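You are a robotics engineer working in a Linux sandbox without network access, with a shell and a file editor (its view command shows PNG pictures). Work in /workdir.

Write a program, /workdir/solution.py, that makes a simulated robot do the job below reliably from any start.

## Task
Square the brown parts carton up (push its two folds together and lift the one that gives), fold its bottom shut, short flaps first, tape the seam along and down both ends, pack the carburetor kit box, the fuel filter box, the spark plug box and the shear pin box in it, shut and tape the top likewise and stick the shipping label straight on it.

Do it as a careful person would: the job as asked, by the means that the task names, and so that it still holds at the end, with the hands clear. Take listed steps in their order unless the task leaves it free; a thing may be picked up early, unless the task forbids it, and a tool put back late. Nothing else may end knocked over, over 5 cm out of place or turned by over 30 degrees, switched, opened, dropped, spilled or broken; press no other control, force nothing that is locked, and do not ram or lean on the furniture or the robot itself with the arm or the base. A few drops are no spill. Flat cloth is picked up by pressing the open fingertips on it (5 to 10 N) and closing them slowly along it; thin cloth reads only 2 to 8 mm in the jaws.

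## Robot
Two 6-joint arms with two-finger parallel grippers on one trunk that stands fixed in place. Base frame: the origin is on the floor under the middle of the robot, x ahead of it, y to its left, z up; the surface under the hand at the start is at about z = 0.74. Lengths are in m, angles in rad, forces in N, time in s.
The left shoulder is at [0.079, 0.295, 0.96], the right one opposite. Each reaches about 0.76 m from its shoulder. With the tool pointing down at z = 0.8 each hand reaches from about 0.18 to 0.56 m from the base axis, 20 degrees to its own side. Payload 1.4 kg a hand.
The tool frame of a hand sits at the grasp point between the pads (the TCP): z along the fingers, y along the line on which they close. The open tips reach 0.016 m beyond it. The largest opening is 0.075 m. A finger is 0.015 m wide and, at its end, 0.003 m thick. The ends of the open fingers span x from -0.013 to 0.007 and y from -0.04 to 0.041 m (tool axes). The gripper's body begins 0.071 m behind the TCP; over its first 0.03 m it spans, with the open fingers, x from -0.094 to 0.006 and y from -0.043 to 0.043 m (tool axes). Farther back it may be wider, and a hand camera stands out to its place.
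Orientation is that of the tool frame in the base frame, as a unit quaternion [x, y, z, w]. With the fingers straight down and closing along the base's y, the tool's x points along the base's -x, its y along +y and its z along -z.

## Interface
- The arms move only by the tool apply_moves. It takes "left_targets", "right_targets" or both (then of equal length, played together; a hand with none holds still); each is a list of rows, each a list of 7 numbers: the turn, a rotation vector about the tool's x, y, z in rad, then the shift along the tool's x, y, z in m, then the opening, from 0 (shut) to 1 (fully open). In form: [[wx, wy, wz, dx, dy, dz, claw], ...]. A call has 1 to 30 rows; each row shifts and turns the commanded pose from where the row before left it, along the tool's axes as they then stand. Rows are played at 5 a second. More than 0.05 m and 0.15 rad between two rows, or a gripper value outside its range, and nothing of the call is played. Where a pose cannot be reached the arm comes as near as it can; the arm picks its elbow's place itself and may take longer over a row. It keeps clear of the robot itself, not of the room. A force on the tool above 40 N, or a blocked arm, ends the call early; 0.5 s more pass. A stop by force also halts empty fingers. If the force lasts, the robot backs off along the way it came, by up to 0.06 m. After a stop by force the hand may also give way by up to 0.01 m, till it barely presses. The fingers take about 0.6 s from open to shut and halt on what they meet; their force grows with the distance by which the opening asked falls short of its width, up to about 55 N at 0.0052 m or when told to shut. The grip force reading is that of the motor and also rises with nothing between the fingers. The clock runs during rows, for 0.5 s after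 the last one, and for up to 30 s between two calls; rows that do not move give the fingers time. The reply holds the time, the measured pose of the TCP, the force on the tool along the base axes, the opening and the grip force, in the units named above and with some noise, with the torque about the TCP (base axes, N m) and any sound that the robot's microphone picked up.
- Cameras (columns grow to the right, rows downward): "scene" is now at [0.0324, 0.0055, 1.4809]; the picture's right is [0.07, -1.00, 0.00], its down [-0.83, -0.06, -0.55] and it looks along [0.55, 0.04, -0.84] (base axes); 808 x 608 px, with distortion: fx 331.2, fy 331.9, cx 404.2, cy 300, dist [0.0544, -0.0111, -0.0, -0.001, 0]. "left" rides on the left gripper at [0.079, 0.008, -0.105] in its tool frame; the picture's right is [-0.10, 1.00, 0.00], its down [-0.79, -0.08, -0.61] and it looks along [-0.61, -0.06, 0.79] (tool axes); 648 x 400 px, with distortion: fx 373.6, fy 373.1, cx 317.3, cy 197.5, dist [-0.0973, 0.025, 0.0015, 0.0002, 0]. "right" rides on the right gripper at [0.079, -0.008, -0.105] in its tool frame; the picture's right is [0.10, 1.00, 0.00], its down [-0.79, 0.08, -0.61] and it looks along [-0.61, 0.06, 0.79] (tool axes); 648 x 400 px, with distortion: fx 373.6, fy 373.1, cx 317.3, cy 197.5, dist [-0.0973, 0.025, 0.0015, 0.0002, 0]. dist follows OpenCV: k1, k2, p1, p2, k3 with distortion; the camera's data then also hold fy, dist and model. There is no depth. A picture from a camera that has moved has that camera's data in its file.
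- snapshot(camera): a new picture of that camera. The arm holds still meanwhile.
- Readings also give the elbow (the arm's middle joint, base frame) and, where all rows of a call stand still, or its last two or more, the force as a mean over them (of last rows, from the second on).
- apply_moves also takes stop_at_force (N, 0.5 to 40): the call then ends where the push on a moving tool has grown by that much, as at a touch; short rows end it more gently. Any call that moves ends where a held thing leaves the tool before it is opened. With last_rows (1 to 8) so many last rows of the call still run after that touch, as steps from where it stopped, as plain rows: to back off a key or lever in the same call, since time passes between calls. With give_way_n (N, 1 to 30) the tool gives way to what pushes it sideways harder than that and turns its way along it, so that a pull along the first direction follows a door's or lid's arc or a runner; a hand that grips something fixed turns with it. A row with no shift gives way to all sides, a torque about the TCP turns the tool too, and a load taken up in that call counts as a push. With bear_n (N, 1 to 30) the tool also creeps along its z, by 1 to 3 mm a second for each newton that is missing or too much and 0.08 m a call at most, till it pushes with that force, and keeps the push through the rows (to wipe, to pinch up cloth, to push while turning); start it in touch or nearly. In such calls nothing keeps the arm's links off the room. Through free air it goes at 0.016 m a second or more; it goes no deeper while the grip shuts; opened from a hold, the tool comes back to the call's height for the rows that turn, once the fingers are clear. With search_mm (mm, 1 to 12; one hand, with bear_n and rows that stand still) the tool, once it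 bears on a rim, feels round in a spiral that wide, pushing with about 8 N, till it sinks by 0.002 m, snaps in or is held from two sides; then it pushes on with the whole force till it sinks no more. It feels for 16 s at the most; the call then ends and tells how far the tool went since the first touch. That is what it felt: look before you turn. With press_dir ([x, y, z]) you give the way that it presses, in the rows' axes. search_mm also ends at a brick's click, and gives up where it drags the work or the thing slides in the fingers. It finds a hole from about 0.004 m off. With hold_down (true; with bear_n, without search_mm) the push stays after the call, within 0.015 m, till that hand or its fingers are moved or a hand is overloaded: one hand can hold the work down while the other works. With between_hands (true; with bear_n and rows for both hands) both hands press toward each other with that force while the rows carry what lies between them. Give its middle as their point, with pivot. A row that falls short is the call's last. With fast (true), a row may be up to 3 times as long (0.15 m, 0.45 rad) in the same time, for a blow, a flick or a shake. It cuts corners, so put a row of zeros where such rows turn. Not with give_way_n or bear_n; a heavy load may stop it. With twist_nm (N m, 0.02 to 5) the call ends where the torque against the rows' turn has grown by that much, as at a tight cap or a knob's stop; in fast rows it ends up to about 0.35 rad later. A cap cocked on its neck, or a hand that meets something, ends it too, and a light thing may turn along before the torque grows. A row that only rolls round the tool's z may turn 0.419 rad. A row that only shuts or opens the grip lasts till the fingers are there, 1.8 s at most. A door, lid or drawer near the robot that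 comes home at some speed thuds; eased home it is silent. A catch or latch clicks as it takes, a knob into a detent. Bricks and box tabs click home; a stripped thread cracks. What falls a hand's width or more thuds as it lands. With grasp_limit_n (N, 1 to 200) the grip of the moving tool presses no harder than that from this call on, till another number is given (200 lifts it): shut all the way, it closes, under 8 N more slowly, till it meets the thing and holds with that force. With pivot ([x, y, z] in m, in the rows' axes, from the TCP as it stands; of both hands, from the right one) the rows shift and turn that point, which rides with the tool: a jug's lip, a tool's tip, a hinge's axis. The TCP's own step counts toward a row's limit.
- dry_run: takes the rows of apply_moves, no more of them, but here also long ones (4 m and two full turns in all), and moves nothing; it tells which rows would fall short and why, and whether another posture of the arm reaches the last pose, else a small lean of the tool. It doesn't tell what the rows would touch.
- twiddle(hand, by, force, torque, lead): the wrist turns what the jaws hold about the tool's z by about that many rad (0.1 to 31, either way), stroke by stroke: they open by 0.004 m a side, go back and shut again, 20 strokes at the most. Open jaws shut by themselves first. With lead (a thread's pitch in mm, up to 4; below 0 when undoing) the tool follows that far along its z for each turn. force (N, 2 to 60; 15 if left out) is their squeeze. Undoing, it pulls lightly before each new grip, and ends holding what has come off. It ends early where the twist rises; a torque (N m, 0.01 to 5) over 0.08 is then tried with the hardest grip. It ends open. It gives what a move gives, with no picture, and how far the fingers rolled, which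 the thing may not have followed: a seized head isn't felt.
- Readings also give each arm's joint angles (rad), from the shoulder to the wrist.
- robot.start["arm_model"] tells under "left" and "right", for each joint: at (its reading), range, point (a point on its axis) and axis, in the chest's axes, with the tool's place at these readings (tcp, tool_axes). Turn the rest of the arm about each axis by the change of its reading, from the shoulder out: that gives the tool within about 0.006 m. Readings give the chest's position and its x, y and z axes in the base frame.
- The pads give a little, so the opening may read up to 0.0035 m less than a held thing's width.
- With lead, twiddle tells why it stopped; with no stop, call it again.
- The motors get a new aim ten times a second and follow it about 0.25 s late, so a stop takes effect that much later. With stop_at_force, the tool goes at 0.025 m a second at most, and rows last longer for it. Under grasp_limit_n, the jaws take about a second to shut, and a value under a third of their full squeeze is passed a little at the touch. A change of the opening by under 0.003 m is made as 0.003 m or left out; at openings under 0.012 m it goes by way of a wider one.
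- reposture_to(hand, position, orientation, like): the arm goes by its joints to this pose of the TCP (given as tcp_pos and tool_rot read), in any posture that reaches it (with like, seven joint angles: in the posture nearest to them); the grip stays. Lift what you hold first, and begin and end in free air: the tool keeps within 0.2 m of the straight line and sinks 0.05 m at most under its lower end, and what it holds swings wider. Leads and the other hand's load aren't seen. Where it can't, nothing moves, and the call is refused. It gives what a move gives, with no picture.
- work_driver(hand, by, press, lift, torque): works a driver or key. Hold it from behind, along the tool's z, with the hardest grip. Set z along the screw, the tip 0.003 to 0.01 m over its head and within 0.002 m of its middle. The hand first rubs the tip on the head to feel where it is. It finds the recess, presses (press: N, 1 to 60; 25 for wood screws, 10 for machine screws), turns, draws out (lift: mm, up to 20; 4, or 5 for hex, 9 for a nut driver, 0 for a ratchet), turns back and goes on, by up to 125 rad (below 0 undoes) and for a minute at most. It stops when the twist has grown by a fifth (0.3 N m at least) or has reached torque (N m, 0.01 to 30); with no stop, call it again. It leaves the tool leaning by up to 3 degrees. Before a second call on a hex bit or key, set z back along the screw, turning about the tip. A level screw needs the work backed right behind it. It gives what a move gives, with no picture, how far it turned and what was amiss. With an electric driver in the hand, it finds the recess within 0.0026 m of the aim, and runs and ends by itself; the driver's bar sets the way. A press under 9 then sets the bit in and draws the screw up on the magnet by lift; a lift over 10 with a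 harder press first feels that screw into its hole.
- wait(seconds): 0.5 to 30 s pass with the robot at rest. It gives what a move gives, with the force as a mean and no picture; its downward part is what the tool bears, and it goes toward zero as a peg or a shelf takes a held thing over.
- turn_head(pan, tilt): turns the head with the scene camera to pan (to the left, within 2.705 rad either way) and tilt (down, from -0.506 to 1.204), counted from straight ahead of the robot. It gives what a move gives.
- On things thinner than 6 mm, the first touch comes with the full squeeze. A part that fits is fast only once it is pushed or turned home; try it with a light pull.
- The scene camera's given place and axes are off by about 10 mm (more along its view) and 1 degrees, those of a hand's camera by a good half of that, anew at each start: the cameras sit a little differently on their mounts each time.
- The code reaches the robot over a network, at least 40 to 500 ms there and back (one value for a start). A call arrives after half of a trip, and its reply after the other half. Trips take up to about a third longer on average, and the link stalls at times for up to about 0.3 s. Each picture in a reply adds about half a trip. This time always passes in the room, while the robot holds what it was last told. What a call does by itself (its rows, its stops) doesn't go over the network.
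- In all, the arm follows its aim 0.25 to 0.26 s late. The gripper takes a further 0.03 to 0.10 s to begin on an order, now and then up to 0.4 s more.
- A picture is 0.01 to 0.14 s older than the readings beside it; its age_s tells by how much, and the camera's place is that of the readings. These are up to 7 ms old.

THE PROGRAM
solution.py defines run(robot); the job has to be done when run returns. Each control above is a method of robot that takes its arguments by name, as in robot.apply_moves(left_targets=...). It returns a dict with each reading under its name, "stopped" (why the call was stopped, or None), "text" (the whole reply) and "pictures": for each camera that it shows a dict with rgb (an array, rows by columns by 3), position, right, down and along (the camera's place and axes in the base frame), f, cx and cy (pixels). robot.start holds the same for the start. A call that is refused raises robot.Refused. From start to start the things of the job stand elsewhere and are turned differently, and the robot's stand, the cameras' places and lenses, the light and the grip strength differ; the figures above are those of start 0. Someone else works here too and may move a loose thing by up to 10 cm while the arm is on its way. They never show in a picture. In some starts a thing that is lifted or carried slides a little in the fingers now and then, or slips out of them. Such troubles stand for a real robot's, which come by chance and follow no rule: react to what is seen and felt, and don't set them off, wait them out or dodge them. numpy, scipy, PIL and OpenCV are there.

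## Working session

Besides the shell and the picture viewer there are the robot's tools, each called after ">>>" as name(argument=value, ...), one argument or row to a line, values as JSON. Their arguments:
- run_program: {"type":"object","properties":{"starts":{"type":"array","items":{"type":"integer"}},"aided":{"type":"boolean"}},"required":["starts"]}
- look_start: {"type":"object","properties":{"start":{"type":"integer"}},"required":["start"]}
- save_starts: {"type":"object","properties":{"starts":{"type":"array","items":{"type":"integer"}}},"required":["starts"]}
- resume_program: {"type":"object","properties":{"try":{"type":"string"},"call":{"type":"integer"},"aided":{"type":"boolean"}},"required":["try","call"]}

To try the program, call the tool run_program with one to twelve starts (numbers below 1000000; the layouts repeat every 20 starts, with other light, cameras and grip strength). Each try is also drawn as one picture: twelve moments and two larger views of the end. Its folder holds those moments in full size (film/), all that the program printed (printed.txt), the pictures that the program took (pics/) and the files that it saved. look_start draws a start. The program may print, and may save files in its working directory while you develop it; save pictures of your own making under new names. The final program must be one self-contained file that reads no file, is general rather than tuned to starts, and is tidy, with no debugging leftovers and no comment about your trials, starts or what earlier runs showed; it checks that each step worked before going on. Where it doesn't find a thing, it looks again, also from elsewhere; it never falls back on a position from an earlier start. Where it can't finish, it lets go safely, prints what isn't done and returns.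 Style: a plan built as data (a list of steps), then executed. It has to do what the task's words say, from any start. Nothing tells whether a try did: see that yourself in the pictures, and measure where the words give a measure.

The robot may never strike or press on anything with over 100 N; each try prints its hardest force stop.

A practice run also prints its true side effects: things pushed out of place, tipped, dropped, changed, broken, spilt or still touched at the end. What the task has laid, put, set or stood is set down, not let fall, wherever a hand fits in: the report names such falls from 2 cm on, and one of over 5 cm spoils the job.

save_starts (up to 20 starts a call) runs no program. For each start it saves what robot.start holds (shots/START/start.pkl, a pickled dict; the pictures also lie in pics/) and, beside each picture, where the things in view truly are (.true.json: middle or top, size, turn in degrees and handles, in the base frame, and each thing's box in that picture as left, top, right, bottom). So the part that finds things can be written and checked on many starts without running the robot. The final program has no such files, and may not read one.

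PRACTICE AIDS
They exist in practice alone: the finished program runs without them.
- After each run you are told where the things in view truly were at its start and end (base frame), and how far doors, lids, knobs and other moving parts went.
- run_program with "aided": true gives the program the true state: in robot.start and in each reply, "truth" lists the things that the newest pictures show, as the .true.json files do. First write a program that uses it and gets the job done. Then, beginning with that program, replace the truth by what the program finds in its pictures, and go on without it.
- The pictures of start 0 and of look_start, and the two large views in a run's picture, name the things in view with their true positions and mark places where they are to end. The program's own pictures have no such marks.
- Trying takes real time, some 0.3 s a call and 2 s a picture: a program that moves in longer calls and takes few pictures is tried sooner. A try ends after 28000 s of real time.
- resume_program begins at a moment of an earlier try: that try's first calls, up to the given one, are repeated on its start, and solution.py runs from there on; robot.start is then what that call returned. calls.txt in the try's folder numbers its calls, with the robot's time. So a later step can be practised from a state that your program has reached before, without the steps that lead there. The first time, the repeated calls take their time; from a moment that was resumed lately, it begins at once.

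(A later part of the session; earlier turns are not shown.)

```bash
cd /workdir; cat src/72_label.py; cat src/90_plan.py
```

```text
# ---------------------------------------------------------------------------------------------
# The label
# ---------------------------------------------------------------------------------------------

LABEL_ASIDE = .031      # the label goes on the left half of the top, as the leaflet shows


@dataclass
class LabelGrip:
    """A pinch on the label's end: the hand's bearing against the label, and the fingertips' place."""
    skew: float
    depth: float = .016
    aside: float = 0.
    droop: float = 14.

    def goal(self, place, bearing, pitch, gap=0.):
        """The label's pinched end, pitched down, has its centre line at this place."""
        axes = spin(Z, bearing) @ spin(Y, pitch)
        return Goal(place + axes[:, 1] * self.aside, axes @ tool(self.skew, 90, -90), gap / WIDEST)

    def shape(self, tip, turn):
        """The strips of the label, as it hangs from the fingers."""
        axes = turn @ tool(self.skew, 90, -90).T
        free, side = Label.LENGTH - self.depth, axes[:, 1] * Label.WIDTH / 2
        steps = [-self.depth * X, *(spin(Y, share * self.droop) @ X * free / 3 for share in (.6, 1, 1.15))]
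        line = tip - axes[:, 1] * self.aside + np.r_[[steps[0], NOTHING], np.cumsum(steps[1:], 0)] @ axes.T
        return [np.array([a - side, a + side, b + side, b - side]) for a, b in zip(line, line[1:])]


def at_label(label, skew, tilt, along, up, gap=0.):
    """The hand with its fingertips so far in from the label's free edge, and so far above it."""
    return Goal(label.place + level(label.bearing) * (along - Label.LENGTH / 2) + Z * up,
                tool(label.bearing + skew, tilt, -90), gap / WIDEST)


def pinch_label(job):
    """Pinch the label's overhanging end by its faces, from the side that the hand reaches best."""
    body, label, right = job.body, job.label, job.body.right
    blocks = [block.grown(-.008) for block in job.blocks(label)[:-1]]

    def merit(grip):
        ease = min(right.comfort(at_label(label, *grip, along, up, .034), blocks)
                   for along, up in ((.02, 0), (-.01, 0), (.026, .1)))
        return min(ease, .2) - .003 * abs(grip[0]) - .002 * abs(grip[1] - 50)

    grip = max(((skew, tilt) for skew in (0, -10, -20, 10, 20) for tilt in (32, 40, 50, 60, 70)), key=merit)
    job.travel(right, at_label(label, *grip, -.03, .043, .034).shifted(level(label.bearing - 90) * .02))
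    body.wait(.5)
    seen = replace(label)
    fit = seen.refine(body.look(right), by_size=True)
    note('label', *grip, seen.place - label.place, seen.bearing - label.bearing, round(fit.quality * 100))  #DEV
    if fit.quality < .8 or size(seen.place - label.place) > .035:
        raise Trouble('the label is not where it was')
    label.place = seen.place
    body.creep(right, *[at_label(label, *grip, along, up, .034) for along, up in (
        (-.022, .01), (-.012, .002), (-.004, .002), (.003, .002), (.008, .002), (.012, .002))])
    body.look(right)  #DEV
    job.label_grip = LabelGrip(*grip)
    body.set_grip(right, 0, grasp_limit_n=200)
    body.look(right)  #DEV


def on_feeder(job):
    """Whether the head sees the label on its feeder, which someone may have moved a little."""
    seen = replace(job.label)
    if seen.find(job.body.look()) and size(seen.place - job.label.place) < .12:
        job.label.place, job.label.bearing = seen.place, seen.bearing
        return True
    return False


def take_label(job):
    """Peel the label off its feeder, unless it is in the fingers already."""
    body, label, right = job.body, job.label, job.body.right
    if not on_feeder(job):
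        if job.label_grip:
            return
        job.find(label)
    pinch_label(job)
    grip = job.label_grip
    body.go(right, *[at_label(label, grip.skew, grip.tilt, along, up) for along, up in (
        (.012, .018), (.016, .035), (.022, .06), (.022, .1))], step=.008)
    left_behind = replace(label, height=label.place[2]).refine(body.look(right))
    note('left behind', round(left_behind.quality * 100), DEV.label(job) if job.carton else '')  #DEV
    if left_behind.quality > .88:
        raise Trouble('the label is still on its feeder')
    body.go(right, right.ease(at_label(label, grip.skew, 65, .02, .15)))


def return_label(job):
    """Lay a label that could not be stuck on back on its feeder."""
    body, right, grip = job.body, job.body.right, job.label_grip
    over, down, away = (at_label(job.label, grip.skew, grip.tilt, *spot)
                        for spot in ((0, .1), (.012, .003), (-.035, .008, .02)))
    job.travel(right, over)
    body.go(right, down, step=.008)
    body.release(right, away.grip)
    job.label_grip = None
    body.go(right, away, step=.008)


def see_label_grip(job, glare):
    """How the label truly sits in the fingers. The pixels in `glare` are white without it."""
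    right, view = job.body.right, job.body.look()
    fit = Fit(view, Label.evidence(view), lambda values: LabelGrip(*values).shape(right.point(), right.turn()),
              [np.add(astuple(job.label_grip), (turn, 0, 0, 0)) for turn in (-12, 0, 12)],
              (4, .004, .004, 4), hidden(view) | glare)
    grip = LabelGrip(*fit.values)
    note('held', fit.values[[0, 3]], fit.values[1:3], round(fit.quality * 100), round(fit.seen * 100), DEV.label(job))  #DEV
    if fit.quality < .6 or not -.005 < grip.depth < .045 or abs(grip.aside) > .03:
        raise Trouble('the label is not in the fingers')
    job.label_grip = grip


def lay_label(job):
    """Lay the label's free end on the carton, pin it there, and draw the fingers from the other end."""
    body, carton = job.body, job.carton
    left, right = body.arms

    def held(up, pitch, gap=0., back=0.):
        free = Label.LENGTH - job.label_grip.depth
        along = Label.LENGTH / 2 - math.sqrt(free ** 2 - min(up, .045) ** 2) - back
        return job.label_grip.goal(carton.point(along, LABEL_ASIDE, up - .003), carton.bearing, pitch, gap)

    glare = binary_dilation(Label.evidence(body.look()) > -.3, iterations=2)
    job.travel(right, held(.12, 15))
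    for _ in range(2):
        body.go(right, held(.065, 8))
        body.wait(.5)
        see_label_grip(job, glare)
    trim = body.creep(right, *[held(up, pitch) for up, pitch in ((.058, 12), (.05, 18), (.035, 24))])
    right.put_back = None
    body.go(right, *[held(up, 24).shifted(at_height(trim, 0)) for up in (.025, .015, .007)], step=.006)
    body.look()  #DEV
    pin = Goal(carton.point(.035, LABEL_ASIDE, -.003), tool(carton.bearing - 80, 38), .35)
    job.travel(left, pin.shifted(Z * .05))
    body.go(left, pin.shifted(Z * .01), replace(pin, push=-6 * Z), step=.01)
    body.go(right, *[held(up, 24, .01, back) for up, back in (
        (.011, 0), (.011, 0), (.011, 0), (.012, .01), (.015, .025), (.02, .04))], step=.006)
    body.look(right)  #DEV
    body.go(right, held(.06, 30, .01, .04).shifted(-carton.across * .06))
    body.go(left, pin, pin.shifted(Z * .04))
    job.park(right)
    note('laid', DEV.label(job))  #DEV


def press_label(job):
    """Press the label on, strip by strip, and check that it lies straight on the top."""
    body, carton, left = job.body, job.carton, job.body.left
    spots = [Goal(carton.point(along, LABEL_ASIDE, -.003), tool(carton.bearing - 10, 30), grip)
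             for grip, way in ((.75, 1), (.25, -1)) for along in np.linspace(.046, -.046, 6) * way]
    job.travel(left, spots[0].shifted(Z * .04))
    for spot in spots:
        body.go(left, spot.shifted(Z * .012), spot, *[replace(spot, push=-7 * Z)] * 3, spot, spot.shifted(Z * .015),
                step=.015)
    body.go(left, spots[-1].shifted(Z * .05))
    job.park()
    job.see_carton()
    stuck = Label(carton.point(0, LABEL_ASIDE, 0), carton.bearing, carton.point(0, 0, -.003)[2])
    fit = stuck.refine(job.view)
    along, across, _ = np.abs((stuck.place - carton.place) @ spin(Z, carton.bearing))
    note('stuck', float(along), float(across), float(stuck.bearing - carton.bearing), round(fit.quality * 100), DEV.label(job))  #DEV
    if fit.quality < .7 or along > .045 or across > .043 or abs(stuck.bearing - carton.bearing) > 8:
        raise Trouble('the label does not lie straight on the top')


# ---------------------------------------------------------------------------------------------
# The plan
# ---------------------------------------------------------------------------------------------

@dataclass
class Step:
    """After trouble in a step, the job is taken up again `back` steps earlier."""
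    what: str
    do: callable
    arguments: tuple = ()
    back: int = 0


def shutting(end, *bends):
    return [Step(f'fold the short {end} flaps', fold_short_flaps, (bends,)),
            Step(f'fold the long {end} flaps', fold_long_flaps, back=1)]


def taping(end):
    return [Step(f'turn the tape gun round for the {end}', turn_gun),
            Step(f'take the tape gun for the {end}', take_gun, back=1),
            Step(f'tape the {end}', tape, back=2),
            Step('lay the tape gun down', put_gun),
            Step(f'check the {end} tape', check_tape, back=4)]


PLAN = [
    Step('look round', survey),
    Step('move the boxes out of the way', clear_work_area),
    Step('raise a flap of the flat carton', raise_flap),
    Step('take the carton by that flap', pinch_flap, back=1),
    Step('square the carton', unfold, back=2),
    Step('stand it bottom up', stand_up, back=3),
    *shutting('bottom', 140, 140),
    *taping('bottom'),
    Step('bring the carton to the middle', shift_carton, ('turning',)),
    Step('tip it on its end', quarter_turn, (1,)),
    Step('tip it upright', quarter_turn, (2,)),
    Step('bring it back for packing', shift_carton, ('working',)),
    Step('spread the near top flap', spread_near_flap),
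    *[Step(f'pack the {box.name}', pack, (number,)) for number, box in enumerate(boxes())],
    *shutting('top', 128, 138),
    *taping('top'),
    Step('put the tape gun back', return_gun),
    Step('turn the carton for the label', shift_carton, ('labelling',)),
    Step('take the label', take_label),
    Step('lay the label on the carton', lay_label, back=1),
    Step('press the label on', press_label),
]
ATTEMPTS = 4


def withdraw(job, arm):
    """Stop pushing and lift a hand off the work."""
    if arm.load and arm.opening < .01:
        arm.load = arm.put_back = None
    here = arm.here()
    lifted = [arm.ease(here.shifted(Z * rise), .1) for rise in (.03, .08)]
    job.body.go(arm, here, *[goal for goal in lifted if leeway(goal.joints(arm.side)) > 0], step=.02)
    job.body.reset_aim(arm)


def set_aside(job, arm):
    if arm.put_back:
        arm.put_back()
    job.park(arm)


def let_go(job):
    """Set down what the hands hold and take them out of the way; tells whether that worked."""
    for _ in range(ATTEMPTS):
        troubles = []
        for action in (withdraw, set_aside):
            for arm in sorted(job.body.arms, key=lambda arm: bool(arm.put_back)):
                try:
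                    action(job, arm)
                except Trouble as trouble:
                    troubles.append(trouble)
                    print(f'While letting go: {trouble}.')
        if not troubles:
            return True
    return False


def carry_out(job, number, troubles):
    """Do a step; returns the number of the next one, or None if the job cannot go on."""
    step = PLAN[number]
    try:
        step.do(job, *step.arguments)
        return number + 1
    except Trouble as trouble:
        print(f'Trying to {step.what}: {trouble}.')
        DEV.trouble(trouble)  #DEV
    troubles[number] += 1
    if let_go(job) and troubles[number] < ATTEMPTS:
        return number - step.back
    print('Not done:', '; '.join(step.what for step in PLAN[number:]) + '.')
    return None


def run(robot):
    job, troubles, number = Job(Body(robot)), Counter(), 0
    while number is not None and number < len(PLAN):
        number = carry_out(job, number, troubles)
    if number is not None:
        print('The carton is packed, taped and labelled.')
```

```bash
cd /workdir; cat src/60_job.py; wc -l src/*.py
```

```text
# ---------------------------------------------------------------------------------------------
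# The scene
# ---------------------------------------------------------------------------------------------

PARK = {side: Goal(vec(.26, side * .5, 1.03), tool(side * 30, 25), 1) for side in (1, -1)}
SURVEY = [(.24, -.26, .92, 80, 65, 95), (.48, -.28, .97, 50, 15, -50), (.41, -.12, .94, 10, 60, -110),
          (.38, -.36, .94, 10, 70, -20), (.37, -.17, .92, 10, 70, 15), (.28, .10, .91, 15, 70, 55),
          (.42, -.04, .95, -35, 70, -60), (.49, -.01, 1.04, 85, 60, 85)]
LOOKOUTS = [(0, 1.), (-.5, 1.15), (.5, 1.15), (-.9, 1.15), (.9, 1.15)]      # the head's pan and tilt
UNSEEN = [upright(vec(.55, 0), 0, .6, 1.4, .09), upright(vec(.75, 0), 0, .3, 1.4, .4)]
POSES = {'working': (vec(.41, -.04, TABLE), -26), 'turning': (vec(.42, 0, TABLE), 0), 'labelling': (vec(.44, .04, TABLE), 10)}


class Job:
    """What is known about the things on the table."""

    def __init__(self, body):
        self.body = body
        self.flat, self.carton = FlatCarton(), None
        self.gun, self.label, self.boxes = Gun(), Label(), boxes()
        self.gun_home = self.gun_spot = self.label_grip = self.leaflet = self.table = self.view = None
        self.poses = POSES          # the carton's places and bearings
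        self.clutter = False        # the brown pixels of the leaflet, as the head sees it

    def blocks(self, *without):
        """Blocks that fill the things which a hand must keep clear of."""
        things = [self.carton or self.flat, self.gun, *(box for box in self.boxes if not box.packed)]
        blocks = [thing.block() for thing in things if thing.place is not None and thing not in without]
        if self.label.place is not None and self.label not in without:
            blocks += [self.label.feeder(), self.label.block()]
        return blocks + [self.leaflet or UNSEEN[1]]

    def travel(self, arm, goal, *without):
        self.body.travel(arm, goal, self.blocks(*without))

    def park(self, *arms):
        for arm in arms or self.body.arms:
            if size(arm.point() - PARK[arm.side].place) > .02:
                self.travel(arm, PARK[arm.side])
            self.body.reset_aim(arm)

    def find(self, *things):
        """Find things with the head's camera; if need be, to the sides and past a stretched arm."""
        body, missing = self.body, list(things)
        for attempt, (pan, tilt) in enumerate(LOOKOUTS):
            if attempt:
                body.call('turn_head', pan=pan, tilt=tilt)
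            if abs(pan) > .5:
                arm = body.left if pan > 0 else body.right
                self.travel(arm, Goal(vec(.56, arm.side * .27, 1.1), tool(0, 70)))
            view = self.view = body.look()
            if abs(pan) > .5:
                self.park(arm)
            for thing in list(missing):
                fit = thing.find(view, [self.gun.block()] if thing in self.boxes and self.gun.place is not None else [])
                note('find', thing.name, fit and (thing.place, float(thing.bearing), round(fit.quality * 100), round(fit.seen * 100)))  #DEV
                if fit:
                    missing.remove(thing)
            if not missing:
                break
        if attempt:
            body.call('turn_head', pan=0, tilt=1.)
        if missing:
            raise Trouble(f'the {missing[0].name} is not to be seen')

    def confirm(self, thing):
        """Look past the waiting hands whether a thing that was just found shows where it did not."""
        before, now = self.view, self.body.look()
        near = covered(now, [thing.block().grown(.06)]) & ~hidden(before) & ~hidden(now)
        new = near & (thing.evidence(now) > .5) & ~binary_dilation(thing.evidence(before) > -.5, iterations=3)
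        note('confirm', thing.name, int(new.sum()))  #DEV
        if new.sum() > 50:
            raise Trouble(f'the {thing.name} has been moved')

    def see_carton(self, flaps=None):
        """Find the standing carton, whose flaps should be at these angles."""
        carton = self.carton
        if flaps is not None:
            carton.flaps = np.array(flaps, float)
        self.view = self.body.look()
        fit = carton.find(self.view, [self.gun.block()] if not self.body.right.load else [], self.clutter)
        note('carton', carton.place[:2], float(carton.bearing), float(carton.shear), carton.flaps, round(fit.quality * 100), DEV.carton_error(carton))  #DEV
        if fit.quality < .85:
            raise Trouble('the carton does not stand as it should')
        return carton


def poses_beside(label, right):
    """The carton's poses, moved left as far as the gun and the right hand need to clear the label's feeder."""
    def shifted(name, room, turn=0):
        place, bearing = POSES[name]
        poses = [(place + Y * shift, bearing + turn * shift) for shift in np.arange(0, .061, .01)]
        return max(poses, key=lambda pose: min(.03, room(*pose)))

    def gun_room(place, bearing):
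        zones = upright(place, bearing, .24, .17, .1), upright(place + level(bearing) * .13, bearing, .1, .07, .1)
        return min(zone.floor_gap(label.feeder()) for zone in zones)

    def hand_room(height, pitch, place, bearing):
        hand = arm_balls(right.side, palm(right, at_height(place, height), bearing, pitch).joints(right.side), WIDEST)
        return min(label.feeder().gap(hand), label.block().gap(hand)) - .005

    return {'working': shifted('working', gun_room, 80), 'turning': shifted('turning', partial(hand_room, .8, -17)),
            'labelling': shifted('labelling', partial(hand_room, .82, 16))}


def survey(job):
    """Look round with all cameras, calibrate them and the arms, and find everything."""
    body, views = job.body, []
    for arm in body.arms:
        body.travel(arm, PARK[arm.side], UNSEEN)
    for pan, tilt in ((.4, .9), (-.4, .9), (0, .7), (0, 1.)):
        body.call('turn_head', pan=pan, tilt=tilt)
        views.append(body.look())
    for arm in body.arms:
        for x, y, z, bearing, tilt, roll in SURVEY:
            flip = -arm.side
            body.travel(arm, Goal(vec(x, flip * y, z), tool(flip * bearing, tilt, flip * roll)), UNSEEN)
            body.wait(.5)
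            views.append(body.look(arm))
        body.travel(arm, PARK[arm.side], UNSEEN)
    calibration = Calibration(views)
    body.calibrate(calibration.result())
    job.leaflet = find_leaflet(calibration.points[calibration.sure_marks()])
    job.find(job.gun, job.flat, job.label, *job.boxes)
    job.poses = poses_beside(job.label, body.right)
    view, flat = body.look(), job.flat.block()
    brown = (tinted(view, BROWN) > 0) & ~hidden(view, [flat.grown(.015)])
    job.table = find_table(view, [block.grown(.01) for block in job.blocks()[:-1]])
    note('table', job.table.middle - job.table.axes[:, 0] * .375, heading(job.table.axes[:, 0]))  #DEV
    job.clutter = binary_dilation(brown & hidden(view, [job.leaflet or UNSEEN[1]]))


   152 src/10_geometry.py
   205 src/20_arm.py
   180 src/30_camera.py
   182 src/40_body.py
   460 src/50_things.py
   133 src/60_job.py
   241 src/62_square.py
   193 src/64_flaps.py
   284 src/66_tape.py
    88 src/68_turn.py
   213 src/70_pack.py
   166 src/72_label.py
   106 src/90_plan.py
  2603 total
```

```bash
cd /workdir; cat src/20_arm.py src/40_body.py
```

```text
# ---------------------------------------------------------------------------------------------
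# The arms
# ---------------------------------------------------------------------------------------------

LOW = vec(-2.583, -1.536, .3, -1.536, .035, -2.059)
HIGH = vec(3.019, 2.059, 3.054, 1.536, 3.107, 2.059)
SPARE = vec(.1, .1, .25, .1, .1, .1)    # of the joints' ranges, on the way through free air
STIFFNESS = vec(80, 80, 80, 10, 10, 10)      # N m / rad, of the motors
FLEX = vec(.001, .0012, .0003, .013, .009, .013)   # rad / N m, behind the motors
MOST_YIELD = .088       # a hand that stays much farther behind its command counts as blocked
FLANGE = np.array([[0., 0, 1], [0, 1, 0], [-1, 0, 0]])
WIDEST = .075
TIP = vec(0, 0, .016)
FINGER_BALLS = 14
BASE_PLATE = Block(vec(0, 0, .835), np.eye(3), vec(.16, .44, .015))


def chain(side, q):
    """The TCP, the tool's axes, and a point on and the axis of each joint (side 1 is left)."""
    axes = (-side * Z, Y, Y, Y, side * Z, -side * X)
    zeros = (0, 0, math.pi / 2, 0, math.pi / 2, 0)
    links = ((.02, 0, 0), (0, 0, .264), (.245, 0, .06), (.074, 0, 0), (0, 0, 0), (.1663, 0, -.044))
    point, turn, points, hinges = vec(.06, side * .3, .96), np.eye(3), [], []
    for angle, axis, zero, link in zip(q, axes, zeros, links):
        points.append(point)
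        hinges.append(turn @ axis)
        turn = turn @ from_rotvec(axis * (angle - zero))
        point = point + turn @ link
    return point, turn @ FLANGE, np.array(points), np.array(hinges)


def solve_joints(side, point, turn):
    """The joints for a pose, regardless of their ranges. Beyond its reach the arm is stretched."""
    wrist = point - turn @ vec(.044, 0, .1663) - vec(.06, side * .3, .96)
    swing = math.atan2(wrist[1], wrist[0])
    hand = from_rotvec(-swing * Z) @ turn @ FLANGE.T
    sway, pitch = math.asin(np.clip(hand[1, 0], -1, 1)), math.atan2(-hand[2, 0], hand[0, 0])
    rest = from_rotvec(-sway * Z) @ from_rotvec(-pitch * Y) @ hand
    out = math.hypot(wrist[0], wrist[1]) - .02 - .074 * math.cos(pitch)
    up = wrist[2] + .074 * math.sin(pitch)
    upper, fore = .264, math.hypot(.245, .06)
    span = (out ** 2 + up ** 2 - upper ** 2 - fore ** 2) / (2 * upper * fore)
    bend = math.acos(np.clip(span, -1, 1))
    shoulder = math.atan2(out, up) - math.atan2(fore * math.sin(bend), upper + fore * math.cos(bend))
    elbow = bend + math.atan2(.06, .245)
    nod = nearest(pitch - shoulder - elbow + math.pi / 2, 0, 2 * math.pi)
    return vec(-side * swing, shoulder, elbow - max(0, span - 1), nod, math.pi / 2 + side * sway,
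               -side * math.atan2(rest[2, 1], rest[1, 1]))


def leeway(q):
    """How far the joints are from the ends of their ranges."""
    return float(min((q - LOW).min(), (HIGH - q).min()))


def weight_torque(side, q):
    """What the arm's own weight exerts on each joint."""
    point, turn, joints, hinges = chain(side, q)
    masses = ((1., (joints[1] + joints[2]) / 2), (.9, (joints[2] + joints[3]) / 2),
              (.4, (joints[3] + joints[4]) / 2), (.35, joints[4]), (.55, point - turn @ vec(.04, 0, .09)))
    torque = np.zeros(6)
    for n, (mass, middle) in enumerate(masses, 2):
        torque[:n] += (np.cross(middle - joints[:n], -9.81 * mass * Z) * hinges[:n]).sum(1)
    return torque


def hand_balls(opening):
    """Balls that fill a hand, in the tool frame; those of the fingers come first."""
    finger = ((0, .003, .009, .007), (-.008, .005, -.006, .011), (-.004, .007, -.026, .011),
              (-.026, .008, -.026, .014), (-.008, .011, -.05, .015), (-.04, .011, -.048, .016),
              (-.076, .012, -.055, .017))
    balls = [(x, s * (opening / 2 + y), z, r) for x, y, z, r in finger for s in (-1, 1)]
    balls += [(x, y, -.086, .024) for x in (-.072, -.016) for y in (-.022, .022)]
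    balls += [(-.044, 0, -.115, .032), (-.044, 0, -.155, .032), (.02, 0, -.108, .011),
              (.055, 0, -.12, .011), (.088, 0, -.12, .019)]
    return np.array(balls)


def arm_balls(side, q, opening, load=None):
    """Balls that fill an arm and its load. The last seven are the upper arm."""
    point, turn, joints, hinges = chain(side, q)
    hand = np.r_[hand_balls(opening), load.balls] if load else hand_balls(opening)
    motor = side * hinges[4]
    crook = joints[2] - np.cross(hinges[2], unit(joints[3] - joints[2])) * .055
    return np.r_[np.c_[point + hand[:, :3] @ turn.T, hand[:, 3]],
                 ball_row(joints[4], joints[4] + motor * .055, .032, 3),
                 ball_row(joints[3], joints[4] + motor * .04, .032, 3),
                 ball_row(joints[3], crook, .036, 8), ball_row(joints[2], joints[1], .042, 7)]


def body_gap(balls):
    """How much nearer an arm may come to the robot's base plate, the arms' feet and the head's mast."""
    lower = balls[:-7]
    feet = np.c_[lower[:, 0] - .06, np.abs(lower[:, 1]) - .3, np.maximum(lower[:, 2] - .96, 0)]
    return min(BASE_PLATE.gap(lower) - .011, (np.linalg.norm(feet, axis=1) - lower[:, 3]).min() - .068,
               (np.hypot(balls[:, 0] + .04, balls[:, 1]) - balls[:, 3]).min() - .036)


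@dataclass
class Load:
    """What a hand holds, in the tool frame: balls that fill it, its weight and where that acts."""
    balls: np.ndarray
    weight: float = 0.
    balance: np.ndarray = field(default_factory=TIP.copy)


@dataclass
class Goal:
    """The tool's point `at` is to rest at `place` and exert `push` there, bearing its load or not."""
    place: np.ndarray
    turn: np.ndarray
    grip: float = None
    push: np.ndarray = field(default_factory=NOTHING.copy)
    at: np.ndarray = field(default_factory=TIP.copy)
    bearing_load: bool = True

    def joints(self, side):
        return solve_joints(side, self.place - self.turn @ self.at, self.turn)

    def shifted(self, step, **changes):
        return replace(self, place=self.place + step, **changes)


class Arm:
    """One arm: its readings, its commanded pose, and how both differ from where it truly is."""

    def __init__(self, name, side):
        self.name, self.side = name, side
        self.offset, self.flex = np.zeros(6), FLEX.copy()
        self.reading = self.opening = self.aim = None
        self.grip = 1.
        self.aim_known = True
        self.load = None
        self.put_back = None   # a function that sets down what the hand holds

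    def read(self, reply):
        self.reading = np.delete(reply[self.name + '_joint angles'], 2)
        self.opening = reply[self.name + '_opening']

    def relax(self, reply):
        """Take the measured pose as the commanded one, as the robot does at a stop."""
        self.aim = (np.array(reply[self.name + '_tcp_pos']),
                    Rotation.from_quat(reply[self.name + '_tool_rot']).as_matrix())

    def aim_joints(self):
        return solve_joints(self.side, *self.aim)

    def torque(self):
        return STIFFNESS * (self.aim_joints() - self.reading)

    def joints(self):
        return self.reading + self.offset + self.flex * (weight_torque(self.side, self.reading) - self.torque())

    def turn(self):
        return chain(self.side, self.joints())[1]

    def point(self, at=TIP):
        point, turn = chain(self.side, self.joints())[:2]
        return point + turn @ at

    def here(self, at=TIP, **changes):
        return Goal(self.point(at), self.turn(), at=at, **changes)

    def balls(self, q=None):
        return arm_balls(self.side, self.joints() if q is None else q, self.opening, self.load)

    def comfort(self, goal, blocks=()):
        """The least of the joints' leeway at a goal and ten times the arm's clearance there."""
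        q, opening = goal.joints(self.side), WIDEST * (self.grip if goal.grip is None else goal.grip)
        balls, asked = arm_balls(self.side, q, opening), self.asked(q, goal)
        above = (balls[FINGER_BALLS:, 2] - balls[FINGER_BALLS:, 3]).min() - TABLE
        beside = body_gap(arm_balls(self.side, asked, opening)) + .012
        return min(leeway(q), leeway(asked) + .1, 10 * min(above, beside, *(block.gap(balls) for block in blocks)))

    def ease(self, goal, wanted=.2):
        """The goal, with the hand leaned outward as far as it takes to give the joints some leeway."""
        if leeway(goal.joints(self.side)) >= wanted:
            return goal
        outward = tool(heading(goal.place - vec(.06, self.side * .3, 0)), 70)[:, 2]
        axis = unit(np.cross(goal.turn[:, 2], outward))
        leaned = [replace(goal, turn=spin(axis, angle) @ goal.turn) for angle in range(0, 42, 2)]
        return max(leaned, key=lambda each: min(wanted, leeway(each.joints(self.side))))

    def asked(self, q, goal=None):
        """The joints to ask for, so that the soft arm rests at q with its load and exerts a goal's force."""
        point, turn, joints, hinges = chain(self.side, q)
        torque = np.cross(hinges, goal.place - joints) @ goal.push if goal else np.zeros(6)
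        if self.load and (not goal or goal.bearing_load):
            torque += np.cross(hinges, point + turn @ self.load.balance - joints) @ Z * self.load.weight
        if torque.any():
            torque = torque / max(1, size(chain(self.side, q + torque / STIFFNESS)[0] - point) / MOST_YIELD)
        return q - self.offset - self.flex * (weight_torque(self.side, q) - torque) + torque / STIFFNESS

    def command(self, goal):
        """The joints to ask for a goal, within what the robot allows."""
        q = self.ease(goal, .04).joints(self.side)
        if leeway(q) < -.15:
            raise Trouble(f'the {self.name} hand cannot reach there')
        q = self.asked(q, goal)
        if goal.push.any() and size(goal.place - self.point(goal.at)) < .025:
            lead = size(chain(self.side, q)[0] - chain(self.side, self.reading)[0])
            q = self.reading + (q - self.reading) / max(1, lead / (MOST_YIELD + .004))
        return np.clip(q, LOW + .005, HIGH - .005)


# ---------------------------------------------------------------------------------------------
# Moving and looking
# ---------------------------------------------------------------------------------------------

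class Body:
    """The robot, commanded in true places."""

    def __init__(self, robot):
        self.robot = robot
        self.left, self.right = self.arms = Arm('left', 1), Arm('right', -1)
        self.errors = {side: Calibration.USUAL[part] for side, part in Calibration.PART.items()}
        self.heard = ''
        for arm in self.arms:
            arm.read(robot.start)
            arm.relax(robot.start)

    def call(self, name, **arguments):
        try:
            reply = getattr(self.robot, name)(**arguments)
        except self.robot.Refused as refusal:
            raise Trouble(f'the robot refused a move ({refusal})') from refusal
        if 'left_tcp_pos' in reply:
            for arm in self.arms:
                arm.read(reply)
        self.heard += ''.join(line for line in reply['text'].splitlines() if 'heard' in line)
        return reply

    def other(self, arm):
        return self.right if arm is self.left else self.left

    def wait(self, seconds):
        self.call('wait', seconds=seconds)

    def calibrate(self, errors):
        self.errors = errors
        for arm in self.arms:
            arm.offset, arm.flex = errors[arm.side][6:12], errors[arm.side][12:18]

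    def look(self, arm=None):
        """A picture from the head, or from a hand."""
        camera = arm.name if arm else 'scene'
        view = View(self.call('snapshot', camera=camera)['pictures'][camera], arm)
        view.place, view.axes = view.pose(self.errors[view.side])
        view.robot = np.concatenate([each.balls()[:FINGER_BALLS if each is arm else None] for each in self.arms])
        return view

    def play(self, tracks, **options):
        """Send {arm: [(TCP, axes, grip), ...]} as rows."""
        count = max(map(len, tracks.values()))
        tracks = {arm: [(*arm.aim, arm.grip), *track, *track[-1:] * (count - len(track))] for arm, track in tracks.items()}
        for start in range(0, count, 30):
            parts = {arm: track[start:start + 31] for arm, track in tracks.items()}
            reply = self.call('apply_moves', **options, **{arm.name + '_targets': as_rows(part) for arm, part in parts.items()})
            shortfalls = re.findall(r'(left|right) hand out of reach.*row (\d+).*short by ([\d.]+) m', reply['text'])
            for arm, part in parts.items():
                row = min((int(row) for _, row, _ in shortfalls), default=len(part) - 1)
                (old_point, old_turn, _), (point, turn, arm.grip) = part[row - 1:row + 1]
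                short = sum(float(short) for name, _, short in shortfalls if name == arm.name)
                share = max(0, 1 - short / max(1e-6, size(point - old_point)))
                arm.aim = old_point + (point - old_point) * share, blend(old_turn, turn, share)
                if reply['stopped']:
                    arm.relax(reply)
                if reply['stopped'] or shortfalls:
                    arm.aim_known = False
            if reply['stopped']:
                raise Trouble(f'a move ended early ({reply["stopped"]})')
            if shortfalls and any(size(track[-1][0] - arm.aim[0]) > .015 for arm, track in tracks.items()):
                raise Trouble(f'the {shortfalls[0][0]} hand falls short of its goal')
            if shortfalls:
                break

    def reset_aim(self, arm):
        """In free air, give a hand its commanded pose anew, as it is only roughly known after a stop."""
        if not arm.aim_known:
            self.call('reposture_to', hand=arm.name, position=arm.aim[0].tolist(),
                      orientation=Rotation.from_matrix(arm.aim[1]).as_quat().tolist(),
                      like=np.insert(arm.aim_joints(), 2, 0).tolist())
            arm.aim_known = True

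    def move(self, goals, step=.03, swing=.12, **options):
        """Take the hands along straight lines through {arm: [goal, ...]}, in step with each other."""
        tracks = {arm: [(*arm.aim, arm.grip)] for arm in goals}
        for k in range(max(map(len, goals.values()))):
            ends, rows = {}, 1
            for arm, track in tracks.items():
                goal = goals[arm][min(k, len(goals[arm]) - 1)]
                point, turn = chain(arm.side, arm.command(goal))[:2]
                ends[arm] = point, turn, track[-1][2] if goal.grip is None else goal.grip
                rows = max(rows, math.ceil(size(point - track[-1][0]) / step),
                           math.ceil(size(to_rotvec(track[-1][1].T @ turn)) / swing))
            for arm, (point, turn, grip) in ends.items():
                old_point, old_turn, _ = tracks[arm][-1]
                tracks[arm] += [(old_point + (point - old_point) * share, blend(old_turn, turn, share), grip)
                                for share in np.arange(1, rows + 1) / rows]
        self.play({arm: track[1:] for arm, track in tracks.items()}, **options)

    def go(self, arm, *goals, **options):
        self.move({arm: list(goals)}, **options)

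    def set_grip(self, arm, grip, **options):
        self.play({arm: [(*arm.aim, grip)] * 3}, **options)

    def release(self, arm, grip):
        arm.load = arm.put_back = None
        self.set_grip(arm, grip)

    def travel(self, arm, goal, blocks=(), step=.04):
        """Take a hand through free air to a goal, by its joints and clear of everything."""
        end = arm.command(arm.ease(goal))
        grip = arm.grip if goal.grip is None else goal.grip
        route = find_route(arm, arm.aim_joints(), end, self.other(arm).balls(), blocks)
        track = []
        for a, b in zip(route, route[1:]):
            for rows in range(1, 200):
                poses = [chain(arm.side, q)[:2] for q in np.linspace(a, b, rows + 1)]
                if all(size(p[0] - q[0]) < step and np.trace(p[1].T @ q[1]) > 1 + 2 * math.cos(3.5 * step)
                       for p, q in zip(poses, poses[1:])):
                    break
            track += [(*pose, grip) for pose in poses[1:]]
        self.play({arm: track})

    def creep(self, arm, *goals):
        """Go from goal to goal and make up for the joints' friction; returns what that adds."""
        trim = NOTHING
        for goal in goals:
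            self.go(arm, goal.shifted(trim), step=.01)
            miss = goal.place - arm.point(goal.at)
            trim = (trim + .5 * miss).clip(-.012, .012)
            note('miss', miss)  #DEV
        return trim


def as_rows(track):
    return [[*map(float, to_rotvec(old_turn.T @ turn)), *map(float, (point - old_point) @ old_turn), float(grip)]
            for (old_point, old_turn, _), (point, turn, grip) in zip(track, track[1:])]


def clearance(balls, other, blocks):
    """How far an arm is from the table, the robot, the other arm and the blocks."""
    return min((balls[:, 2] - balls[:, 3]).min() - TABLE, body_gap(balls) + .015, ball_gap(balls, other) - .015,
               *(block.gap(balls) for block in blocks), 1)


def find_route(arm, start, end, other, blocks):
    """Joints to ask for, from start to end, so that the arm keeps clear, or as clear as at the two ends."""
    def room(q):
        return clearance(arm.balls(2 * q - arm.asked(q)), other, blocks)

    ends = [(q, room(q)) for q in (start, end)]

    def shortfall(route):
        worst = 0
        for a, b in zip(route, route[1:]):
            for q in np.linspace(a, b, 3 + int(np.abs(b - a).max() / .08))[1:]:
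                needed = min(.03, *(gap + .08 * max(0, np.abs(q - near).max() - .1) - .003 for near, gap in ends))
                worst = max(worst, needed - room(q))
                if worst > best[0]:
                    return worst
        return worst

    def lifted(q, rise):
        point, turn = chain(arm.side, q)[:2]
        return np.clip(solve_joints(arm.side, point + Z * rise, turn), LOW + SPARE, HIGH - SPARE)

    routes = [[start, end]]
    for rise in (.05, .1, .16, .23):
        routes += [[start, lifted((start + end) / 2, rise), end], [start, lifted(start, rise), end],
                   [start, lifted(end, rise), end], [start, lifted(start, rise), lifted(end, rise), end]]
    chance = np.random.default_rng(0)
    for _ in range(60):
        via = np.clip(lifted((start + end) / 2, .12) + chance.normal(0, .35, 6), LOW + SPARE, HIGH - SPARE)
        routes.append([start, lifted(start, .07), via, lifted(end, .07), end])
    best = (.02, None)
    for route in routes:
        best = min(best, (shortfall(route), route), key=lambda pair: pair[0])
        if best[0] <= 0:
            break
    if best[1] is None:
        raise Trouble(f'the {arm.name} hand finds no free way')
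    return best[1]
```

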